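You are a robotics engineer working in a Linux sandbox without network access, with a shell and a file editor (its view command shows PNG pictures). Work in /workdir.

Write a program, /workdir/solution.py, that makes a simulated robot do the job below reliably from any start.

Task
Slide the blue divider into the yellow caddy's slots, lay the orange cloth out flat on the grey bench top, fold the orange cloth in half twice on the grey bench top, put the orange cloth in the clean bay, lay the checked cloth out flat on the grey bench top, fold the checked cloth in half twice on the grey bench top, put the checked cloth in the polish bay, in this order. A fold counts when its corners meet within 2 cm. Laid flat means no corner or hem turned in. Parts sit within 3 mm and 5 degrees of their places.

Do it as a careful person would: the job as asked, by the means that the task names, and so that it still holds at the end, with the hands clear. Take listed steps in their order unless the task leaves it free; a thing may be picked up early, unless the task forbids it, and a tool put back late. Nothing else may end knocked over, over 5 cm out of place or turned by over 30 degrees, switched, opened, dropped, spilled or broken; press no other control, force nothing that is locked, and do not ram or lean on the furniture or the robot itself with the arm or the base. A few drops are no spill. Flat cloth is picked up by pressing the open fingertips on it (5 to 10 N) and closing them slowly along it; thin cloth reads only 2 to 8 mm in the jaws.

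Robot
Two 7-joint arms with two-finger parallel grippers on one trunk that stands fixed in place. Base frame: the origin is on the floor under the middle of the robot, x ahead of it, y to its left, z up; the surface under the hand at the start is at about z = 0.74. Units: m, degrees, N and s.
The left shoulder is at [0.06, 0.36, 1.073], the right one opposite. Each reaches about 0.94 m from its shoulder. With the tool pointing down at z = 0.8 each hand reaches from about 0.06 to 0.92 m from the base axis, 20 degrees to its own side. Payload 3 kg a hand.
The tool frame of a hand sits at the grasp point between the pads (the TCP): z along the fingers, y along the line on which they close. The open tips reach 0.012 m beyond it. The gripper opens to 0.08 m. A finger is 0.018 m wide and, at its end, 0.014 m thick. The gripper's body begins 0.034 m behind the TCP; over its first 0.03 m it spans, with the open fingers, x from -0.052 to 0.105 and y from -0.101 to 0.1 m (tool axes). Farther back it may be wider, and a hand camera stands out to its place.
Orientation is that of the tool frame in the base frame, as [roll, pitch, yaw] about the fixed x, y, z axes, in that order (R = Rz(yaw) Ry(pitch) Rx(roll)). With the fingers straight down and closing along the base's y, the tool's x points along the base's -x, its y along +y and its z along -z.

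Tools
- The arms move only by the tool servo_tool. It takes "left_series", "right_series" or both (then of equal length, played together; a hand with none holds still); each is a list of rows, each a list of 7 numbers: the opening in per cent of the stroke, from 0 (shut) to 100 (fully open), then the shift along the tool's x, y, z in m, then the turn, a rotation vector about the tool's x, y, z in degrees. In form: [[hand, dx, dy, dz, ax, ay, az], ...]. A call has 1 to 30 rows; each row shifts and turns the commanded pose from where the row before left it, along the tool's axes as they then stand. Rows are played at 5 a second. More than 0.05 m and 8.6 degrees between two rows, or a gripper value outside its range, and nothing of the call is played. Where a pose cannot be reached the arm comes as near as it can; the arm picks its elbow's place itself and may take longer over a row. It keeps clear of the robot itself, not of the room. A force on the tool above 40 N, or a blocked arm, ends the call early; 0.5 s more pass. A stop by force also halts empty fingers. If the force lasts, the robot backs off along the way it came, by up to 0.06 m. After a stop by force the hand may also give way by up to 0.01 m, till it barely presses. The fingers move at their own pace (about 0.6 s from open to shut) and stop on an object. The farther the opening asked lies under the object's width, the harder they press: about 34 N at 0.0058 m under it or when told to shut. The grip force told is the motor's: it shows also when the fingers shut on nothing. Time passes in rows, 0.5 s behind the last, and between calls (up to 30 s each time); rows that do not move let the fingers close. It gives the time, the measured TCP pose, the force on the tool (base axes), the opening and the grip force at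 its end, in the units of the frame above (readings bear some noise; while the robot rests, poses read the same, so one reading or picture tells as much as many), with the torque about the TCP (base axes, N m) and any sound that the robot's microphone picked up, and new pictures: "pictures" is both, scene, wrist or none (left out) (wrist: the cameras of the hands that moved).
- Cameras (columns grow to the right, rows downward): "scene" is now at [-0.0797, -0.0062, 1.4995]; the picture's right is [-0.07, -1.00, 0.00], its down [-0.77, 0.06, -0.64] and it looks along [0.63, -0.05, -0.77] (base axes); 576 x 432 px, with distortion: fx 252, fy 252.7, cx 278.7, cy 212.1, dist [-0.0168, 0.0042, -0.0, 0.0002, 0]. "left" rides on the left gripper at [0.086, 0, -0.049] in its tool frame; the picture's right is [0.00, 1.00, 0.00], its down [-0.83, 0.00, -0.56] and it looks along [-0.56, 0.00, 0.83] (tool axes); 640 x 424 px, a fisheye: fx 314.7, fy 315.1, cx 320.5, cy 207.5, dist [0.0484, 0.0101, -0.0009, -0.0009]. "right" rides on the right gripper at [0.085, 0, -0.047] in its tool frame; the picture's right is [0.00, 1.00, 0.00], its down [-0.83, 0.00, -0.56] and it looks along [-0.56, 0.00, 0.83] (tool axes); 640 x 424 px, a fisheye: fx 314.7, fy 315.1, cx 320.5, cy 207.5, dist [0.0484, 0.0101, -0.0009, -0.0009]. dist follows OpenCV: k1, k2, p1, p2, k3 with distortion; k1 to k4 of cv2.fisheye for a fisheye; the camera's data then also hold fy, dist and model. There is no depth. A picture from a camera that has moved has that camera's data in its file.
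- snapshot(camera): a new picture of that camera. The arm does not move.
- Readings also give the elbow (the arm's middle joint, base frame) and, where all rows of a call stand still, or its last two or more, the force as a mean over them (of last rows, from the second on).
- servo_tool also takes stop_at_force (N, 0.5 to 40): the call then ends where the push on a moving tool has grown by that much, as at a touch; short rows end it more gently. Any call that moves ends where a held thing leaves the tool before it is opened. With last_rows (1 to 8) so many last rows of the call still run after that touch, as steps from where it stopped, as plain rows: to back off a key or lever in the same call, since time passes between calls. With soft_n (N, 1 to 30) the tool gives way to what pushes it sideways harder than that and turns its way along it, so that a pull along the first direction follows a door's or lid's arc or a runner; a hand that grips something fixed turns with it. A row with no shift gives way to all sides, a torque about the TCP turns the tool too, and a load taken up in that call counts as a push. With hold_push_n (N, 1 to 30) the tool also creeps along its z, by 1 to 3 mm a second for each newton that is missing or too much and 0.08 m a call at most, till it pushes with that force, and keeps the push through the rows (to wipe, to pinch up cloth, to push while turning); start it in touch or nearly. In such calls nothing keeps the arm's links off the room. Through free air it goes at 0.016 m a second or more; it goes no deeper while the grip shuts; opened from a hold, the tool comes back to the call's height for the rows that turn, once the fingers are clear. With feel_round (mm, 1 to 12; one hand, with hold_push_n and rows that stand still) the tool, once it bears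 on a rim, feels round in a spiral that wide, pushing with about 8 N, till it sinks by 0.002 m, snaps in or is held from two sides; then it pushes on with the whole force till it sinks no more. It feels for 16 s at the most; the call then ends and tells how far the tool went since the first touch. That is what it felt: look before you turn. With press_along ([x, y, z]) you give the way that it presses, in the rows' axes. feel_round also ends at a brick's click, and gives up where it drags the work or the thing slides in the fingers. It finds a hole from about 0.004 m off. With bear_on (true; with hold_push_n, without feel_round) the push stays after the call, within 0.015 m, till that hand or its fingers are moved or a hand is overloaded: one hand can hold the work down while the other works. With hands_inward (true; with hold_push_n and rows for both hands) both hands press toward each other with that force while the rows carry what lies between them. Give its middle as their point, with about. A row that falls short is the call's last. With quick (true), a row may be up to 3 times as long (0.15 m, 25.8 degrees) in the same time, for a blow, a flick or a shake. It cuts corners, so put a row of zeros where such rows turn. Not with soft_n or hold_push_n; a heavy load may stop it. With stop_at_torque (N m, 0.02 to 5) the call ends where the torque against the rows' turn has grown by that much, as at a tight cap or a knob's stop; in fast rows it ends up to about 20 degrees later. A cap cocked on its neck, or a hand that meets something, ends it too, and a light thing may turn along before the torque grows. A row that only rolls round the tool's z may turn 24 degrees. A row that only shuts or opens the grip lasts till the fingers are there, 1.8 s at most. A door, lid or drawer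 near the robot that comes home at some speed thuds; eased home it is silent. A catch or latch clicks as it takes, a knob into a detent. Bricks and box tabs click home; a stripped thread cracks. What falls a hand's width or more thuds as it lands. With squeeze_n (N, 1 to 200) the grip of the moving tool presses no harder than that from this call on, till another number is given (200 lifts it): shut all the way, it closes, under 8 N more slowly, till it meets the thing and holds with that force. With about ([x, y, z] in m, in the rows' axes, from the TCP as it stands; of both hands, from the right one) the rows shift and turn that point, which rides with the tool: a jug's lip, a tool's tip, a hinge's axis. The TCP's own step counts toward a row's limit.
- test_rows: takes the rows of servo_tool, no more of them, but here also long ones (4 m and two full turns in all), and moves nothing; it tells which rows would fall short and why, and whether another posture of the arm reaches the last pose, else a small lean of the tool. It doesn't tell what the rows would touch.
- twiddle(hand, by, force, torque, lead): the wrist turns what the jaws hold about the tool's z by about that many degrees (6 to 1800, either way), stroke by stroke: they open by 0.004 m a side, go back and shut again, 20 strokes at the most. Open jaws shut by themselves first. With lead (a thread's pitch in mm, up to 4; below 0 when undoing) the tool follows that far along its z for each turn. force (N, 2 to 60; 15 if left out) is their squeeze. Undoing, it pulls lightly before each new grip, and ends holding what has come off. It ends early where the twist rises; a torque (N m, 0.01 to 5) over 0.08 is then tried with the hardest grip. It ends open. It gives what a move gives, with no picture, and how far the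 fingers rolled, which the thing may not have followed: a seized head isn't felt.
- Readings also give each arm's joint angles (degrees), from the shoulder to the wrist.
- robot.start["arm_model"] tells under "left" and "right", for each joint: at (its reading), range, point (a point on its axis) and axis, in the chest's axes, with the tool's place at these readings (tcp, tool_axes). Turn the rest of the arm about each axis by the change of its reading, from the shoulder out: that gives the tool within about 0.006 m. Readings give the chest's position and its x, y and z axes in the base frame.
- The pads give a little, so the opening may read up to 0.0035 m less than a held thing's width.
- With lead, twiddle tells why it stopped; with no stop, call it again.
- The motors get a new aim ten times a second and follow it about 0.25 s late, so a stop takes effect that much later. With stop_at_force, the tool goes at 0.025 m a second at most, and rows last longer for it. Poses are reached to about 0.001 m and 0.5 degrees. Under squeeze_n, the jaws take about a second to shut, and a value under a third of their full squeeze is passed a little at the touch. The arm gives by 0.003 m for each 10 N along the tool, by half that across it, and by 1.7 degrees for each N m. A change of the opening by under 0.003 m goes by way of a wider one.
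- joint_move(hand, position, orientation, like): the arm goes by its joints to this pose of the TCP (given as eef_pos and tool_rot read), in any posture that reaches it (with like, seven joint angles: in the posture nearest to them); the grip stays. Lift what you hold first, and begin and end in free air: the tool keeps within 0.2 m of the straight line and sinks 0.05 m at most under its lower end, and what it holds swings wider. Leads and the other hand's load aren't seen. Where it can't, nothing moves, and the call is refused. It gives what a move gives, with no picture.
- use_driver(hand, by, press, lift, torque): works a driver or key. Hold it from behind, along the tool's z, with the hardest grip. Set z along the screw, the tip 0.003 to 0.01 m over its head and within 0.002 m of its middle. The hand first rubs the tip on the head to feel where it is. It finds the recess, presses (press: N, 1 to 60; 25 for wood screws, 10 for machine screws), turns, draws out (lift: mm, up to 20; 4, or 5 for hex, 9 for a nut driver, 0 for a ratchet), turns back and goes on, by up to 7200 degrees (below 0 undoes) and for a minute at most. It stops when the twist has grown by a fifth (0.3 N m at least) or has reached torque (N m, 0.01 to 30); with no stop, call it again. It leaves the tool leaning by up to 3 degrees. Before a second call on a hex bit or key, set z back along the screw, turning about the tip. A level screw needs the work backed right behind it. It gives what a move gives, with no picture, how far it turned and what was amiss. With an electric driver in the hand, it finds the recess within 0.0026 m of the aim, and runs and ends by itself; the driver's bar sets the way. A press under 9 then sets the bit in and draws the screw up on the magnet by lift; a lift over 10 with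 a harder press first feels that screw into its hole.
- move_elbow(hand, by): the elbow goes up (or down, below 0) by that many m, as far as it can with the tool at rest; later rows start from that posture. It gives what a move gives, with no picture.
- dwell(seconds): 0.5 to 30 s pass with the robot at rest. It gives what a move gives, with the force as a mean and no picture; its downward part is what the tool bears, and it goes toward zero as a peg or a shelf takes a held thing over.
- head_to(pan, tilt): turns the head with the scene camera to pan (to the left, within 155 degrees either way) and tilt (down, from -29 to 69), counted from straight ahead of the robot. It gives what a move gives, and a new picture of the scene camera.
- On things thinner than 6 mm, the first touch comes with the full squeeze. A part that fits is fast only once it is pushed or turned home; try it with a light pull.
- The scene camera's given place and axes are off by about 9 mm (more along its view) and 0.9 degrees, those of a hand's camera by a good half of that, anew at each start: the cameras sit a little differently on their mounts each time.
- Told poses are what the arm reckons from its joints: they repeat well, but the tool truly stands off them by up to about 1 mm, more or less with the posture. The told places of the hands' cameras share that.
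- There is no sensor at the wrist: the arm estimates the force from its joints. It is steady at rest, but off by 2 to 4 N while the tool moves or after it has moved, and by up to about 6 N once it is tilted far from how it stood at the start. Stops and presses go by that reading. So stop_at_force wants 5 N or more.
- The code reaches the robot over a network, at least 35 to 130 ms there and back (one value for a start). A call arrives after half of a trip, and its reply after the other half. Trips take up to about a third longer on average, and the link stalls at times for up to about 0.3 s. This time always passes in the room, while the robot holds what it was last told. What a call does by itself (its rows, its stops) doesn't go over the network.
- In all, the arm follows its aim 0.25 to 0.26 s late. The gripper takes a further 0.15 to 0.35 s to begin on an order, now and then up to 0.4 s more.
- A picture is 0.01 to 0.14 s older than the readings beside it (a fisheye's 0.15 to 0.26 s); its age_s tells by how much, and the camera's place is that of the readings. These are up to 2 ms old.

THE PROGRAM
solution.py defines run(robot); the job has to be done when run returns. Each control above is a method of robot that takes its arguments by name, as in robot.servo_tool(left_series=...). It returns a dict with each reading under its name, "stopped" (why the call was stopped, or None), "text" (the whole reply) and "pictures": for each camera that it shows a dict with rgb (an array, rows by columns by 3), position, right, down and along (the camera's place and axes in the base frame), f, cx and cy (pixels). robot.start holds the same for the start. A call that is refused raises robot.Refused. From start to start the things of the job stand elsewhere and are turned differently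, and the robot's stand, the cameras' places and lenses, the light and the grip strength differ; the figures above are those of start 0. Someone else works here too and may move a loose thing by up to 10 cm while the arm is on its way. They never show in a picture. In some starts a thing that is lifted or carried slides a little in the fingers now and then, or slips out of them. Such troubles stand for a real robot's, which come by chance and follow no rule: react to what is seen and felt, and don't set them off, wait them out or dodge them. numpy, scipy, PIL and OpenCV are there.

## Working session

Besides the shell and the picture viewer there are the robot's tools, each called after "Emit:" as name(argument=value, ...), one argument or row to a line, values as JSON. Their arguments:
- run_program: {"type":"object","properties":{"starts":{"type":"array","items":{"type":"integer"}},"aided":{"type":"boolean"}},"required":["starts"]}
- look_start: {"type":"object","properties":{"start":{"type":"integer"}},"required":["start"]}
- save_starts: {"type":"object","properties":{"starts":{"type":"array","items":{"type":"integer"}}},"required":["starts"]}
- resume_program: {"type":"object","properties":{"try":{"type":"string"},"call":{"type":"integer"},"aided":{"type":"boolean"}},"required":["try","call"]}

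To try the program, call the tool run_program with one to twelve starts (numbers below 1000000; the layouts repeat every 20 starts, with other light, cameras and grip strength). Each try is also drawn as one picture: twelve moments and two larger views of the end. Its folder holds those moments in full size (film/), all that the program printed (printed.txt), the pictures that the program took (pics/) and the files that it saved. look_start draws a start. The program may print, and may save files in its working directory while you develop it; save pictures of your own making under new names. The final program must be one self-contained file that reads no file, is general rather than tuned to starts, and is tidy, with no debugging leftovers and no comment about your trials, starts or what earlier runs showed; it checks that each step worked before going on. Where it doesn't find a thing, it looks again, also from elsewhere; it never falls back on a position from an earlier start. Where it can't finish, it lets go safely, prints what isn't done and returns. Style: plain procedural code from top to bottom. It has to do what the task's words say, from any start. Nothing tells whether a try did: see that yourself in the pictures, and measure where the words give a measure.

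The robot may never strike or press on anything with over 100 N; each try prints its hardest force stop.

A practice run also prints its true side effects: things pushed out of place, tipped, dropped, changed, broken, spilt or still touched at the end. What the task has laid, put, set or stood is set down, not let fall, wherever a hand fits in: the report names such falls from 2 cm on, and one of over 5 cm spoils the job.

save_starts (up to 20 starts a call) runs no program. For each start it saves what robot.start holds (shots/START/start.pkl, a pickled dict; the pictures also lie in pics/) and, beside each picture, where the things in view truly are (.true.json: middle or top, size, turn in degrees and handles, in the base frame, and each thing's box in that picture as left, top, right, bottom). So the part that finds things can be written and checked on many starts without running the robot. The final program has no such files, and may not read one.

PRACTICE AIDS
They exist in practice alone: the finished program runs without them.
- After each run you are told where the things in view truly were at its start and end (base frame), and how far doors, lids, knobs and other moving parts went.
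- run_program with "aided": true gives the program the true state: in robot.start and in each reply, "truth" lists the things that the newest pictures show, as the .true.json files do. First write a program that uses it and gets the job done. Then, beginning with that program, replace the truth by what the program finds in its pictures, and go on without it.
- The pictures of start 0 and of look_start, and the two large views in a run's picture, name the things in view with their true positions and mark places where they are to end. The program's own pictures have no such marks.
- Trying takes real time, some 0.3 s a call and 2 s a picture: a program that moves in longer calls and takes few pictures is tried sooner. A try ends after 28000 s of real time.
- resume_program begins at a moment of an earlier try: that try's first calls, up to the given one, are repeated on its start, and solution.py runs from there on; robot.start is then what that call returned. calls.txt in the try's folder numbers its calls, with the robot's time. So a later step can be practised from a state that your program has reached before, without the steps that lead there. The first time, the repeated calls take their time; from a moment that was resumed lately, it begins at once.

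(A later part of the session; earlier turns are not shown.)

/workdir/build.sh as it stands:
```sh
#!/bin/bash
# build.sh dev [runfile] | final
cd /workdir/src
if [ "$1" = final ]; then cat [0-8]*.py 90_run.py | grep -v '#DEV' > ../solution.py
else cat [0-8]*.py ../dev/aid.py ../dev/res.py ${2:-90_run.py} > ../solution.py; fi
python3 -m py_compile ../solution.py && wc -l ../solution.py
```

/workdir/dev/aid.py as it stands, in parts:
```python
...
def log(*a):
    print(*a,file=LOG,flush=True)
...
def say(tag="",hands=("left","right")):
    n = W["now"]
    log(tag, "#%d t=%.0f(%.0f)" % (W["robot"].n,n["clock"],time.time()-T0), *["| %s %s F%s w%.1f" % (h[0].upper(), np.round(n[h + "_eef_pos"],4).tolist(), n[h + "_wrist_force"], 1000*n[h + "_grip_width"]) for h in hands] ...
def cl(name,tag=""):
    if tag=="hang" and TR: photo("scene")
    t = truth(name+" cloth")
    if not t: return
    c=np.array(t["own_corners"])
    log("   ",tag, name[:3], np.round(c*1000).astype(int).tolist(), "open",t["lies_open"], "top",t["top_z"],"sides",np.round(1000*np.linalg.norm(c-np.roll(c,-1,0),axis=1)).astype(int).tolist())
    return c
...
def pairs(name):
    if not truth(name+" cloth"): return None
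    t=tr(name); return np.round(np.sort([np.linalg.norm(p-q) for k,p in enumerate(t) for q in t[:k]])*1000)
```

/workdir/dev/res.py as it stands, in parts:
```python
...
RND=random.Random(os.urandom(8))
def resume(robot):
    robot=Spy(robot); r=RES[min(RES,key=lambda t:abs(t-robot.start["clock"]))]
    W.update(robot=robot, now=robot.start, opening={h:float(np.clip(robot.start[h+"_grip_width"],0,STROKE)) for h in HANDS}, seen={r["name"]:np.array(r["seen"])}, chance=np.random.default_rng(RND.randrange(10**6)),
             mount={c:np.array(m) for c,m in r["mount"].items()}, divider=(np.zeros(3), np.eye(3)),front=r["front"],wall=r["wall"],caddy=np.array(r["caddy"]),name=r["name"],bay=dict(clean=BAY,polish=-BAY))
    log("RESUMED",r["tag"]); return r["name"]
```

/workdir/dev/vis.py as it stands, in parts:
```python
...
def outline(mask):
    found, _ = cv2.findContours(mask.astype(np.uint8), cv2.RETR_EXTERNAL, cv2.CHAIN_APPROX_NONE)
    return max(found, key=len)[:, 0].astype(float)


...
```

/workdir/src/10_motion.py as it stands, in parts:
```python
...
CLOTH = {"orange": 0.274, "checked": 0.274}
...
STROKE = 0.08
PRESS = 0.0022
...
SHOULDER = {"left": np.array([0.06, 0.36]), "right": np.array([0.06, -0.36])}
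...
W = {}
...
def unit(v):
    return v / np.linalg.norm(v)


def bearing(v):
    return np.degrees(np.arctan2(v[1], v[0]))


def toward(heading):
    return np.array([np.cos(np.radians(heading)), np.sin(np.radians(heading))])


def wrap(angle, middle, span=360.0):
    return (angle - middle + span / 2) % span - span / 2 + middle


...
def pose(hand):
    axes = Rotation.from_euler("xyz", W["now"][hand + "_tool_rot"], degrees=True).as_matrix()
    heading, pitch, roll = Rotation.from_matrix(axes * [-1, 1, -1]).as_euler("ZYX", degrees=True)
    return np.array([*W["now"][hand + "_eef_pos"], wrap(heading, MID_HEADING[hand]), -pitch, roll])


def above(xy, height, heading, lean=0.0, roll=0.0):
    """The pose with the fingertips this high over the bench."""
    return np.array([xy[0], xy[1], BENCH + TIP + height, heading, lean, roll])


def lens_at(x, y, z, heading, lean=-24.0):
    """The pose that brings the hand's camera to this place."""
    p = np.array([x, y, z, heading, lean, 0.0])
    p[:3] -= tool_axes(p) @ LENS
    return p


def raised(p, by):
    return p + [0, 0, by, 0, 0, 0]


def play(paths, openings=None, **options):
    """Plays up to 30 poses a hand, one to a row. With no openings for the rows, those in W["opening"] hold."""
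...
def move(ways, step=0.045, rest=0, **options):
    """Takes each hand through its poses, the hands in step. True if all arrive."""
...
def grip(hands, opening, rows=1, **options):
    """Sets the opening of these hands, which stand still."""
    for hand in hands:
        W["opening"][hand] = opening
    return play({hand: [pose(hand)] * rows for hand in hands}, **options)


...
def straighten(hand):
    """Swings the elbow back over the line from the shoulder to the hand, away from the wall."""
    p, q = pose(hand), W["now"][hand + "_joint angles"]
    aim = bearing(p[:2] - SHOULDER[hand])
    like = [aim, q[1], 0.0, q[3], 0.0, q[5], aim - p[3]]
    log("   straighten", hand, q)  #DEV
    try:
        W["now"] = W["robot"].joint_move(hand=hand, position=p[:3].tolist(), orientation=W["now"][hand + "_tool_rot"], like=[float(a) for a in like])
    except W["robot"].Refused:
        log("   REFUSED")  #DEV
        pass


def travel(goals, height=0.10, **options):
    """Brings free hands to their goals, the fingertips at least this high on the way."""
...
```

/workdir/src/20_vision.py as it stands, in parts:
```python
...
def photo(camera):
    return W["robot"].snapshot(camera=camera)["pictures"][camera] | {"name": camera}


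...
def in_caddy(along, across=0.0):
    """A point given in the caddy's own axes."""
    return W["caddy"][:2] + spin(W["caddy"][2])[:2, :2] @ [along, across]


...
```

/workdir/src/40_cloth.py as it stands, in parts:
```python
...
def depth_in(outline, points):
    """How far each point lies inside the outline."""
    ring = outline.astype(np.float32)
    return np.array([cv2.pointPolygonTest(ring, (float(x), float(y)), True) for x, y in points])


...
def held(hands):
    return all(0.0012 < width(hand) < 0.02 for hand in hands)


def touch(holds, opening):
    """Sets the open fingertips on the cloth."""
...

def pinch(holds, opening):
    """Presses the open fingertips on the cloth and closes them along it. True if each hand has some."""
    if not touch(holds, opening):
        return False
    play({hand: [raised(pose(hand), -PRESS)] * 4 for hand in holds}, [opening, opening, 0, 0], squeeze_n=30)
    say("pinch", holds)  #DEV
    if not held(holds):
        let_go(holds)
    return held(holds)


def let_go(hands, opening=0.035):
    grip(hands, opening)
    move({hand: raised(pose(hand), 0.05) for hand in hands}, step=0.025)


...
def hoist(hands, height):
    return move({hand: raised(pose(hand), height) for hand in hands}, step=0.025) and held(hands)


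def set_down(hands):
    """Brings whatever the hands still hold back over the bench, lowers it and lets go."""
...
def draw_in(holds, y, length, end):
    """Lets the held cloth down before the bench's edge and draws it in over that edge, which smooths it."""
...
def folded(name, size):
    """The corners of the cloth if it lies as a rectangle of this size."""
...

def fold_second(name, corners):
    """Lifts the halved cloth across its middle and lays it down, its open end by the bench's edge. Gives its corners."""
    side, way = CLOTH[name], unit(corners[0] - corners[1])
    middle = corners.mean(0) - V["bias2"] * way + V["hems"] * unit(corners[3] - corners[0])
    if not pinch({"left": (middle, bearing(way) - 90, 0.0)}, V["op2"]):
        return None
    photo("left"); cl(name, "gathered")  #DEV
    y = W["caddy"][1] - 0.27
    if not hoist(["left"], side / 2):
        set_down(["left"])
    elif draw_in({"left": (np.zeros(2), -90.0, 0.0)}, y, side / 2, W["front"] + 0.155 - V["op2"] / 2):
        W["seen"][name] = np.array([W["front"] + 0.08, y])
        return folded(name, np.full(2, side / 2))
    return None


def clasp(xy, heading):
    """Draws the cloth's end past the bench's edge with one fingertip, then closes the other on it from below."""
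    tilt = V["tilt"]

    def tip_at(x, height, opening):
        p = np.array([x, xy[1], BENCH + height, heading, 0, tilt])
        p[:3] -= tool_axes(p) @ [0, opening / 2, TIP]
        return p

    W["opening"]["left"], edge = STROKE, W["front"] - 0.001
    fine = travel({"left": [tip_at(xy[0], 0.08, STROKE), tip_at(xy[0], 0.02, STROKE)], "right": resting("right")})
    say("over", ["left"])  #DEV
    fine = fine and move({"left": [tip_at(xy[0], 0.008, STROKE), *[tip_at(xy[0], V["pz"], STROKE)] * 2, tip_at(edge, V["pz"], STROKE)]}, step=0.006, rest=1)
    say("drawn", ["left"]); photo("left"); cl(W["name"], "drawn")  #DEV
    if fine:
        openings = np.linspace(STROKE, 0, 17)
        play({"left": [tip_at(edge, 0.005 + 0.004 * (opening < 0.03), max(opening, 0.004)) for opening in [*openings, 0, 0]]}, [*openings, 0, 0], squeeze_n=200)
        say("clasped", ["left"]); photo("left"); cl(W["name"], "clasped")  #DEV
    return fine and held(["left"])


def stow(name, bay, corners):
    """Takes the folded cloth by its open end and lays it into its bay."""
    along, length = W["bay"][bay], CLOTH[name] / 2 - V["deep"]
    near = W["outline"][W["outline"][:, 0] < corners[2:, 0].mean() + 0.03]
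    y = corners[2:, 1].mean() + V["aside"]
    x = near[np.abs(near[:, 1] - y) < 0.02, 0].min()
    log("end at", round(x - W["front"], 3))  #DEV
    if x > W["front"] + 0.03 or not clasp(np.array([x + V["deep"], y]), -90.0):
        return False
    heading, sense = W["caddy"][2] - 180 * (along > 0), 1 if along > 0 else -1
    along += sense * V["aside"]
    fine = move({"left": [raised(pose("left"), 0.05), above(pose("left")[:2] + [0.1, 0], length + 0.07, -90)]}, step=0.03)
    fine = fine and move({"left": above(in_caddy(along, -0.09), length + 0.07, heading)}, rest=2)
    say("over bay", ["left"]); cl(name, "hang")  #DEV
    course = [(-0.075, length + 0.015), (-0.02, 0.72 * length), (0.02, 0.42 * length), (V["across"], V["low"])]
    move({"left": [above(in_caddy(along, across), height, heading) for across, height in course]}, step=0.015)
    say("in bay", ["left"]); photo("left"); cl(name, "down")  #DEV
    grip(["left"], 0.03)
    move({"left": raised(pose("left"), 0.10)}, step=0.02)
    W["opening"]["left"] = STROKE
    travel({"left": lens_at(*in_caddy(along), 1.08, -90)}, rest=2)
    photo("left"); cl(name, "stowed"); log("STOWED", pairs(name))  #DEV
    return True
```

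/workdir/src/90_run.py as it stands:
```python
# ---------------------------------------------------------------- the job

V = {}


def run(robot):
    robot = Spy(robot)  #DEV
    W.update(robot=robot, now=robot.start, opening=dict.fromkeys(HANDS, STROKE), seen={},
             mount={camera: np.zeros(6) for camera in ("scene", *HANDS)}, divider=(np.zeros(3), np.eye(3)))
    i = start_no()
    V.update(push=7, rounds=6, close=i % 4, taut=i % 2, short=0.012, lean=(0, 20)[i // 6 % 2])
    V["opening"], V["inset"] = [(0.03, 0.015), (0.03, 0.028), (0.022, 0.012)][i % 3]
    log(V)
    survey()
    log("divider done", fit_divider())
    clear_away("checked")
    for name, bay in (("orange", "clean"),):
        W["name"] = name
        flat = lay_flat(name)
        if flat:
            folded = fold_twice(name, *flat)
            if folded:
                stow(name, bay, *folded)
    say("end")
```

```bash
cd /workdir && cp src/40_cloth.py dev/old3_40_cloth.py
python3 - <<'E'
s=open('src/40_cloth.py').read()
a=s.index('def pinch(holds, opening):'); b=s.index('def let_go(')
s=s[:a]+'''def pinch(holds, opening, press=PRESS, pinned=(0.0, 0.0)):
    """Presses the open fingertips on the cloth and closes them slowly along it. True if each hand has some.

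    With pinned, the finger on that side stays where it is.
    """
    if not touch(holds, opening):
        return False
    steps = np.linspace(opening, 0, int(opening / V["stride"]) + 1)
    creep = [np.array([*np.multiply(pinned, opening - gap) / 2, -press - 0.0002 * (i % 2), 0, 0, 0]) for i, gap in enumerate([opening, opening, *steps, 0])]
    play({hand: [pose(hand) + shift for shift in creep] for hand in holds}, [opening, *steps, 0, 0], squeeze_n=30)
    say("pinch", holds)  #DEV
    if not held(holds):
        let_go(holds)
    return held(holds)


'''+s[b:]
a=s.index('def fold_second(')
s=s[:a]+'''def fold_second(name, corners):
    """Lifts the halved cloth across its middle and lays it down, its open end toward the robot. Gives its corners."""
    side, way = CLOTH[name], unit(corners[0] - corners[1])
    middle = corners.mean(0) - V["bias2"] * way + V["hems"] * unit(corners[3] - corners[0])
    if not pinch({"left": (middle, bearing(way) - 90, 0.0)}, V["op2"], V["press2"]):
        return None
    photo("left"); cl(name, "gathered")  #DEV
    y, end = W["caddy"][1] - 0.27, W["front"] + 0.19
    if not hoist(["left"], side / 2):
        set_down(["left"])
    elif draw_in({"left": (np.zeros(2), -90.0, 0.0)}, y, side / 2, end):
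        W["seen"][name] = np.array([end - 0.05, y])
        return folded(name, np.full(2, side / 2))
    return None


def stow(name, bay, corners):
    """Takes the folded cloth by its open end and lays it into its bay."""
    along, length, inward = W["bay"][bay], CLOTH[name] / 2 - V["deep"], unit(corners[0] - corners[3])
    middle = corners[2:].mean(0) + V["aside"] * unit(corners[3] - corners[2])
    line = middle + np.arange(-0.03, 0.03, 0.001)[:, None] * inward
    hem = line[np.argmax(depth_in(W["outline"], line) > 0)]
    opening = V["deep"] + V["off"]
    hold = (hem + (V["deep"] - opening / 2) * inward, bearing(inward) - 90, 0.0, V["roll"])
    if not pinch({"left": hold}, opening, V["press3"], inward):
        return False
    photo("left"); cl(name, "edge")  #DEV
    heading, sense = W["caddy"][2] - 180 * (along < 0), 1 if along > 0 else -1
    heading = W["caddy"][2] - 180 * (along > 0)
    along += sense * V["aside"]
    start = pose("left")
    fine = move({"left": [above(start[:2] + 0.5 * length * inward, 0.7 * length, start[3]), above(start[:2] + length * inward, length + 0.09, start[3])]}, step=0.02)
    fine = fine and move({"left": above(in_caddy(along, -sense * 0.07), length + 0.09, heading)}, step=0.035, rest=2)
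    say("over bay", ["left"]); photo("left"); cl(name, "hang")  #DEV
    course = [(-0.075, length + 0.025), (-0.02, 0.78 * length), (0.02, 0.45 * length), (0.07 - V["deep"], V["low"])]
    move({"left": [above(in_caddy(along, sense * across), height, heading) for across, height in course]}, step=0.015)
    say("in bay", ["left"]); photo("left"); cl(name, "down")  #DEV
    grip(["left"], 0.04)
    move({"left": raised(pose("left"), 0.10)}, step=0.02)
    W["opening"]["left"] = STROKE
    travel({"left": lens_at(*in_caddy(along), 1.08, -90)}, rest=2)
    photo("left"); cl(name, "stowed"); log("STOWED", pairs(name))  #DEV
    return True
'''
s=s.replace('''    heading, sense = W["caddy"][2] - 180 * (along < 0), 1 if along > 0 else -1
    heading = W["caddy"][2] - 180 * (along > 0)
''','''    heading, sense = W["caddy"][2] - 180 * (along > 0), 1 if along > 0 else -1
''')
open('src/40_cloth.py','w').write(s)
E
grep -n "def in_caddy" -A4 src/*.py
cat > dev/x13.py <<'E'
V = dict(pics=False, stride=0.005)
def pick(**k):
    c={a:RND.choice(b) for a,b in k.items()}; V.update(c); log("VARIANT",c)
def run(robot):
    name=resume(robot); W["opening"].update(left=STROKE,right=STROKE)
    pick(bias2=[0.002],hems=[0.0],op2=[0.06],press2=[0.005],deep=[0.04],off=[0.006],roll=[0.0,4.0],press3=[0.004],aside=[0.015],low=[0.016])
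    corners=folded(name,np.array([0.137,0.274]))
    corners=fold_second(name,corners)
    if corners is not None: stow(name,"clean",corners)
E
./build.sh dev ../dev/x13.py
```

```text
src/20_vision.py:221:def in_caddy(along, across=0.0):
src/20_vision.py-222-    """A point given in the caddy's own axes."""
src/20_vision.py-223-    return W["caddy"][:2] + spin(W["caddy"][2])[:2, :2] @ [along, across]
src/20_vision.py-224-
src/20_vision.py-225-
1132 ../solution.py
```

```bash
cd /workdir && python3 - <<'E'
s=open('src/10_motion.py').read()
s=s.replace('''    aim = bearing(p[:2] - SHOULDER[hand])
    like = [aim, q[1], 0.0, q[3], 0.0, q[5], aim - p[3]]
''','''    aim, mirror = bearing(p[:2] - SHOULDER[hand]), -1 if hand == "left" else 1
    like = [mirror * aim, q[1], 0.0, q[3], 0.0, q[5], mirror * (aim - p[3])]
''')
open('src/10_motion.py','w').write(s)
s=open('src/40_cloth.py').read()
s=s.replace("length + 0.09","length + 0.10")
open('src/40_cloth.py','w').write(s)
E
./build.sh dev ../dev/x13.py; cat > dev/sr.sh <<'E'
#!/bin/bash
# short log of resumed tries
for f in "$@"; do echo "== $f"; grep -vE "^(look|touch|out|laid|   straighten|RESUMED)" runs/$f/log.txt | sed -e 's/ elb .*//' -e 's/#[0-9]* t=[0-9]*([0-9]*)//' -e 's/ sides \[.*//' -e 's/  */ /g' -e "s/'//g" | cut -c1-${N:-170}; done
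E
chmod +x dev/sr.sh
```

```text
1132 ../solution.py
```

Emit:
resume_program(
  try="012_start0",
  call=119,
  aided=true,
)

```text
start 0: the program ran to its end; ended at 277 s after 18 calls; force stops 0; side effects: none; picture: runs/014_start0/film.png
truly, at the start (base frame, m): blue divider middle [0.489, 0.421, 0.78], turned -70.0 degrees; orange cloth middle [0.412, -0.271, 0.758], its own corners [[0.389, -0.289, 0.741], [0.35, -0.206, 0.741], [0.438, -0.183, 0.741], [0.485, -0.351, 0.741]], 30% lying open; grey bench top top [0.645, 0.295, 0.74], turned 90.0 degrees; clean bay top [0.57, 0.25, 0.744], turned -180.0 degrees; checked cloth middle [0.638, -0.255, 0.757], its own corners [[0.694, -0.303, 0.744], [0.683, -0.192, 0.743], [0.63, -0.143, 0.744], [0.603, -0.316, 0.745]], 27% lying open; polish bay top [0.38, 0.25, 0.744], turned -180.0 degrees; yellow wiper caddy middle [0.475, 0.25, 0.767], turned -180.0 degrees; divider rest middle [0.489, 0.421, 0.751], turned -70.0 degrees
truly, at the end (base frame, m): blue divider middle [0.489, 0.421, 0.78], turned -70.0 degrees; orange cloth middle [0.387, -0.016, 0.745], its own corners [[0.342, 0.047, 0.746], [0.344, 0.071, 0.741], [0.312, 0.037, 0.754], [0.323, 0.038, 0.746]], 30% lying open; grey bench top top [0.645, 0.295, 0.74], turned 90.0 degrees; checked cloth middle [0.771, -0.438, 0.759], its own corners [[0.738, -0.497, 0.741], [0.795, -0.463, 0.741], [0.767, -0.404, 0.741], [0.729, -0.39, 0.741]], 21% lying open; polish bay top [0.38, 0.25, 0.744], turned -180.0 degrees; yellow wiper caddy middle [0.475, 0.25, 0.767], turned -180.0 degrees; oil can middle [0.955, -0.429, 0.833], turned -110.0 degrees; divider rest middle [0.489, 0.421, 0.751], turned -70.0 degrees; hex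 key set middle [0.995, -0.24, 0.754], turned 102.0 degrees
```

```bash
cd /workdir; dev/sr.sh 014_start0; ls runs/014_start0/pics | grep png | tr '\n' ' '
```

```text
== 014_start0
VARIANT {bias2: 0.002, hems: 0.0, op2: 0.06, press2: 0.005, deep: 0.04, off: 0.006, roll: 0.0, press3: 0.004, aside: 0.015, low: 0.016}
 seen ora [[329, -260, 743], [327, 13, 745], [330, 14, 741], [329, -263, 741]] open 0.51 top 0.75
FOLDED [0.14 0.27] corners [2. 3. 4. 4.] sides 3 rect [0.138 0.278] PAIRS [ 4. 5. 273. 274. 276. 277.]
pinch | L [0.3977, -0.129, 0.7541] F[-1.3, -2.5, 12.7] w8.9
 gathered ora [[333, -241, 743], [331, -13, 747], [335, -6, 741], [332, -245, 741]] open 0.44 top 0.77
 seen ora [[332, 48, 746], [343, 73, 741], [298, 42, 745], [320, 40, 746]] open 0.29 top 0.765
FOLDED [0.14 0.14] corners [ 3. 3. 5. 18.] sides 13 rect [0.158 0.163] PAIRS [14. 22. 28. 35. 41. 55.]
pinch | L [0.3395, 0.0025, 0.756] F[-4.9, 0.4, 16.6] w0.0
 SHORT [[0.0, 0.002, 0.009, 0.1, 0.0, 0.0]] stops so far: 2, the hardest at 40 N
150_right.png 152_right.png 156_left.png 164_right.png 
```

```bash
cd /workdir && cat > dev/pm.py <<'E'
# montage of program pictures: pm.py RUN:START:NNN_cam ...  (env C, S)
import sys,os
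from PIL import Image,ImageDraw
C=int(os.environ.get('C',3)); S=float(os.environ.get('S',0.8)); w,h=int(640*S),int(424*S)
ims=[]
for a in sys.argv[1:]:
    r,s,k=a.split(':'); d='/workdir/runs/%03d_start%s/'%(int(r),s)
    f=d+('pics/%s.png'%k if '_' in k else 'top%02d.png'%int(k))
    im=Image.open(f).convert('RGB'); im.thumbnail((w,h)); ImageDraw.Draw(im).text((4,4),a); ims.append(im)
m=Image.new('RGB',(w*C,h*((len(ims)+C-1)//C)))
for i,im in enumerate(ims): m.paste(im,(w*(i%C),h*(i//C)))
m.save('/workdir/view/m.png')
E
S=1 C=2 python3 dev/pm.py 14:0:156_left 14:0:164_right; grep -E "^(out|laid|touch)" runs/014_start0/log.txt | cut -c1-120
```

```text
touch #4 t=244(10) | L [0.3971, -0.1263, 0.7541] F[-0.6, 1.8, 4.3] w59.9 elb 0.20 [13, 8, -7, 127, 2, 45, -76]
out #8 t=254(49) | L [0.2102, -0.0201, 0.7965] F[0.5, -0.1, -0.2] w3.0 elb 0.20 [13, 8, -7, 127, 2, 45, -76]
laid #9 t=257(64) | L [0.4359, -0.0218, 0.7653] F[-3.4, -0.7, 5.9] w3.0 elb 0.20 [13, 8, -7, 127, 2, 45, -76]
touch #15 t=270(90) | L [0.3173, 0.0059, 0.7559] F[-2.3, 0.5, 8.1] w45.9 elb 0.20 [10, 8, -5, 127, 1, 44, -76]
```

View /workdir/view/m.png

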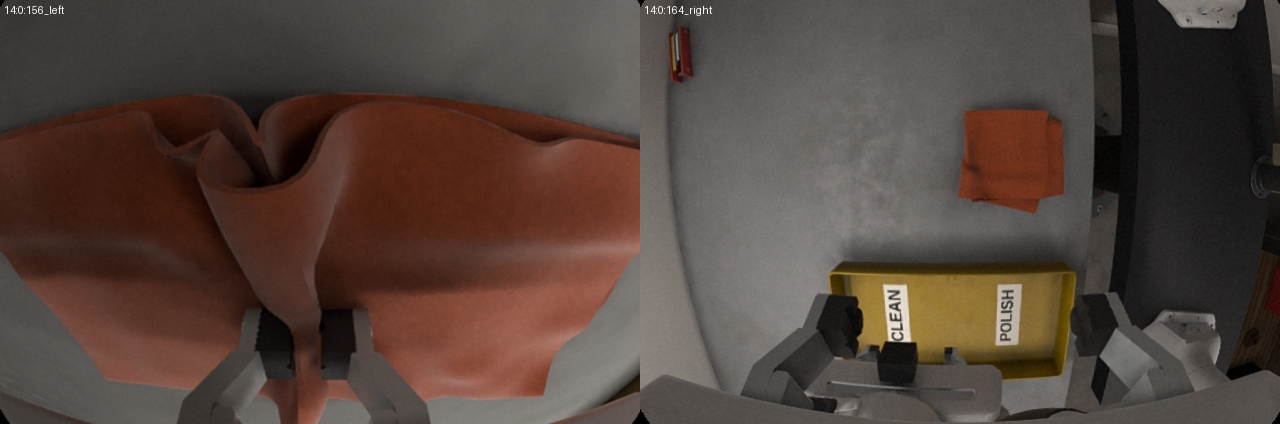

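```bash
cd /workdir && python3 - <<'E'
s=open('src/40_cloth.py').read()
a=s.index('def fold_second('); b=s.index('def stow(')
s=s[:a]+'''def edge_of(outline, point, inward):
    """Where the line through this point enters the outline."""
    line = point + np.arange(-0.04, 0.04, 0.001)[:, None] * inward
    return line[np.argmax(depth_in(outline, line) > 0)]


def pinch_edge(hand, edge, inward, depth, press, heading):
    """Pins the cloth with one fingertip this far in and pushes its edge up against that finger with the other."""
    opening, heading = depth + V["off"], wrap(bearing(inward) - 90, heading, 180)
    return pinch({hand: (edge + (depth - opening / 2) * inward, heading, 0.0, V["roll"] * toward(heading + 90) @ inward)}, opening, press, inward)


def fold_second(name, corners):
    """Carries the halved cloth's right end over onto its left end. Gives its corners."""
    side, way, hand = CLOTH[name], unit(corners[0] - corners[1]), V["hand"]
    outward = V["from_hem"] * unit(corners[0] - corners[3])
    start, end = edge_of(W["outline"], corners[2] + outward, way), edge_of(W["outline"], corners[3] + outward, -way)
    if not pinch_edge(hand, start, way, V["deep2"], V["press2"], 0):
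        return None
    photo(hand); cl(name, "gathered")  #DEV
    heading, middle, radius = pose(hand)[3], (start + end) / 2, np.linalg.norm(end - start) / 2 - V["deep2"]
    arc = [(-0.7, 0.5), (0, 0.92), (0.5, 0.7), (0.85, 0.35)]
    course = [above(middle + along * radius * way, height * radius, heading, 0, -V["tilt2"] * max(along, 0)) for along, height in arc]
    fine = move({hand: course}, step=0.015)
    photo(hand); cl(name, "over")  #DEV
    fine = fine and move({hand: above(middle + (radius + V["bias2"]) * way, V["low2"], heading, 0, -V["tilt2"])}, step=0.01)
    say("down", [hand]); photo(hand); cl(name, "down")  #DEV
    let_go([hand], V["wide"])
    W["seen"][name] = middle + side / 4 * way
    return folded(name, np.full(2, side / 2))


'''+s[b:]
a=s.index('    along, length, inward = W["bay"]'); b=s.index('    photo("left"); cl(name, "edge")')
s=s[:a]+'''    along, length, inward = W["bay"][bay], CLOTH[name] / 2 - V["deep"], unit(corners[0] - corners[3])
    middle = corners[2:].mean(0) + V["aside"] * unit(corners[3] - corners[2])
    if not pinch_edge("left", edge_of(W["outline"], middle, inward), inward, V["deep"], V["press3"], -90):
        return False
'''+s[b:]
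open('src/40_cloth.py','w').write(s)
s=open('dev/x13.py').read()
s=s.replace("pick(bias2=[0.002],hems=[0.0],op2=[0.06],press2=[0.005],deep=[0.04],off=[0.006],roll=[0.0,4.0],press3=[0.004],aside=[0.015],low=[0.016])",
"pick(hand=['left'],from_hem=[0.05],deep2=[0.032],press2=[0.0022],tilt2=[0],bias2=[-0.003],low2=[0.014],wide=[0.06],deep=[0.04],off=[0.006],roll=[3.0],press3=[0.003],aside=[0.015],low=[0.016])")
open('dev/x13.py','w').write(s)
E
./build.sh dev ../dev/x13.py; python3 - <<'E'
import numpy as np
from scipy.spatial.transform import Rotation
def tool_axes(p): return Rotation.from_euler("ZYX", [p[3], -p[4], p[5]], degrees=True).as_matrix() * [-1, 1, -1]
print(tool_axes([0,0,0,0,0,10]).T.round(2))
E
```

```text
1144 ../solution.py
[[-1.   -0.   -0.  ]
 [ 0.    0.98  0.17]
 [-0.    0.17 -0.98]]
```

Emit:
resume_program(
  try="012_start0",
  call=119,
  aided=true,
)

```text
start 0: the program ran to its end; ended at 288 s after 28 calls; force stops 0; side effects: none; picture: runs/015_start0/film.png
truly, at the start (base frame, m): blue divider middle [0.489, 0.421, 0.78], turned -70.0 degrees; orange cloth middle [0.412, -0.271, 0.758], its own corners [[0.389, -0.289, 0.741], [0.35, -0.206, 0.741], [0.438, -0.183, 0.741], [0.485, -0.351, 0.741]], 30% lying open; grey bench top top [0.645, 0.295, 0.74], turned 90.0 degrees; clean bay top [0.57, 0.25, 0.744], turned -180.0 degrees; checked cloth middle [0.638, -0.255, 0.757], its own corners [[0.694, -0.303, 0.744], [0.683, -0.192, 0.743], [0.63, -0.143, 0.744], [0.603, -0.316, 0.745]], 27% lying open; polish bay top [0.38, 0.25, 0.744], turned -180.0 degrees; yellow wiper caddy middle [0.475, 0.25, 0.767], turned -180.0 degrees; divider rest middle [0.489, 0.421, 0.751], turned -70.0 degrees
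truly, at the end (base frame, m): blue divider middle [0.489, 0.421, 0.78], turned -70.0 degrees; orange cloth middle [0.577, 0.248, 0.751], its own corners [[0.644, 0.31, 0.766], [0.632, 0.315, 0.755], [0.632, 0.306, 0.745], [0.61, 0.271, 0.78]], 25% lying open; grey bench top top [0.645, 0.295, 0.74], turned 90.0 degrees; clean bay top [0.57, 0.25, 0.744], turned -180.0 degrees; checked cloth middle [0.771, -0.438, 0.759], its own corners [[0.738, -0.497, 0.741], [0.795, -0.463, 0.741], [0.767, -0.404, 0.741], [0.729, -0.39, 0.741]], 21% lying open; polish bay top [0.38, 0.25, 0.744], turned -180.0 degrees; yellow wiper caddy middle [0.475, 0.25, 0.767], turned -180.0 degrees; divider rest middle [0.489, 0.421, 0.751], turned -70.0 degrees; oil can middle [0.955, -0.429, 0.833], turned -110.0 degrees; hex key set middle [0.995, -0.24, 0.754], turned 102.0 degrees
```

```bash
cd /workdir; dev/sr.sh 015_start0; P=$(ls runs/015_start0/pics | grep png | sed 's/.png//' | tail -n +3 | sed 's/^/15:0:/'); python3 dev/pm.py $P
```

```text
== 015_start0
VARIANT {hand: left, from_hem: 0.05, deep2: 0.032, press2: 0.0022, tilt2: 0, bias2: -0.003, low2: 0.014, wide: 0.06, deep: 0.04, off: 0.006, roll: 3.0, press3: 0.003, asi
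 seen ora [[329, -260, 743], [327, 13, 745], [330, 14, 741], [329, -263, 741]] open 0.51 top 0.75
FOLDED [0.14 0.27] corners [2. 3. 4. 3.] sides 3 rect [0.138 0.278] PAIRS [ 4. 5. 273. 274. 276. 277.]
pinch | L [0.3781, -0.2306, 0.7541] F[-1.6, -3.7, 7.0] w3.5
 gathered ora [[343, -255, 758], [326, 5, 745], [330, 6, 741], [357, -252, 741]] open 0.47 top 0.761
 over ora [[337, -51, 785], [326, 5, 745], [330, 6, 741], [364, -51, 763]] open 0.25 top 0.79
down | L [0.3781, -0.0222, 0.7658] F[0.3, -0.4, 1.5] w3.0
 down ora [[338, -41, 768], [326, 5, 745], [330, 6, 741], [364, -41, 746]] open 0.25 top 0.782
 seen ora [[332, 16, 756], [326, 5, 745], [329, 6, 741], [354, -8, 773]] open 0.25 top 0.776
FOLDED [0.14 0.14] corners [5. 5. 2. 4.] sides 4 rect [0.142 0.14 ] PAIRS [ 5. 17. 18. 37. 42. 43.]
pinch | L [0.3679, -0.0432, 0.7547] F[-4.2, -1.2, 9.1] w11.3
 edge ora [[352, 8, 771], [345, -6, 747], [350, -1, 741], [397, -13, 764]] open 0.23 top 0.78
over bay | L [0.5855, 0.1806, 0.9495] F[-1.1, -1.1, -0.1] w6.2
 hang ora [[627, 169, 969], [623, 201, 931], [627, 196, 926], [600, 151, 943]] open 0.1 top 0.973
in bay | L [0.5864, 0.28, 0.7684] F[-0.6, -1.1, 4.0] w6.2
 down ora [[633, 288, 789], [622, 303, 752], [629, 296, 746], [603, 252, 763]] open 0.22 top 0.791
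 stowed ora [[644, 310, 766], [632, 315, 755], [632, 306, 745], [610, 271, 780]] open 0.25 top 0.78
STOWED [13. 17. 25. 54. 54. 55.]
```

View /workdir/view/m.png

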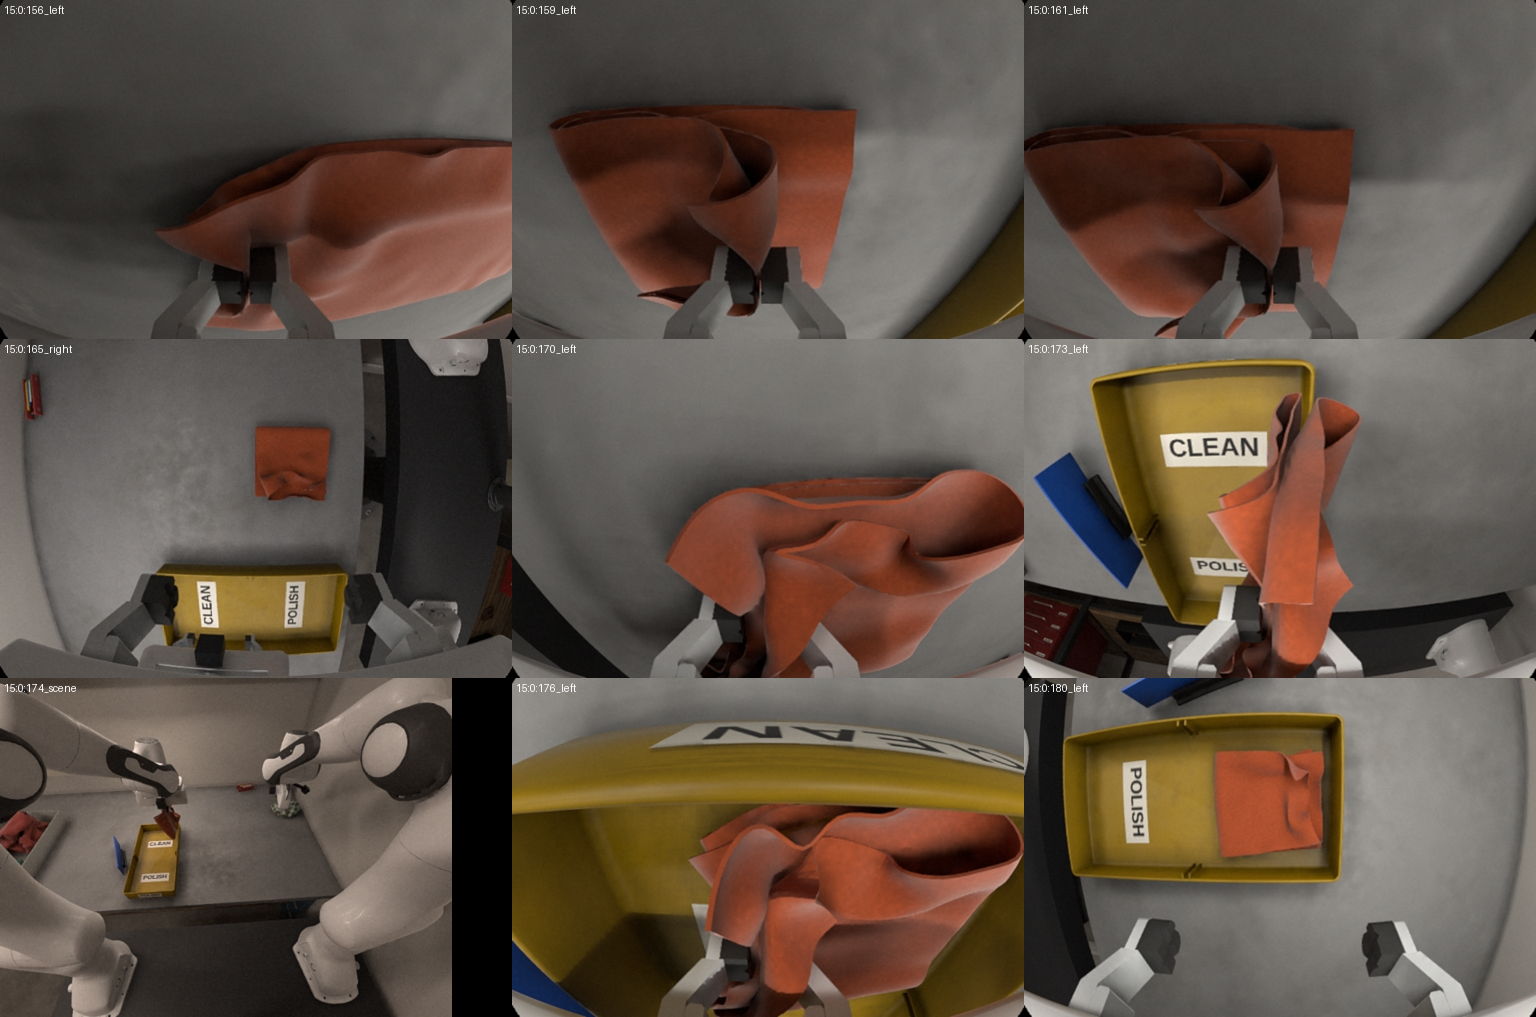

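```bash
cd /workdir; ls; wc -l src/*; cat build.sh
```

```text
__pycache__
build.sh
dev
pics
runs
shots
solution.py
src
start0
view
  157 src/10_motion.py
  292 src/20_vision.py
  143 src/30_divider.py
  469 src/40_cloth.py
   24 src/90_run.py
 1085 total
#!/bin/bash
# build.sh dev [runfile] | final
cd /workdir/src
if [ "$1" = final ]; then cat [0-8]*.py 90_run.py | grep -v '#DEV' > ../solution.py
else cat [0-8]*.py ../dev/aid.py ../dev/res.py ${2:-90_run.py} > ../solution.py; fi
python3 -m py_compile ../solution.py && wc -l ../solution.py
```

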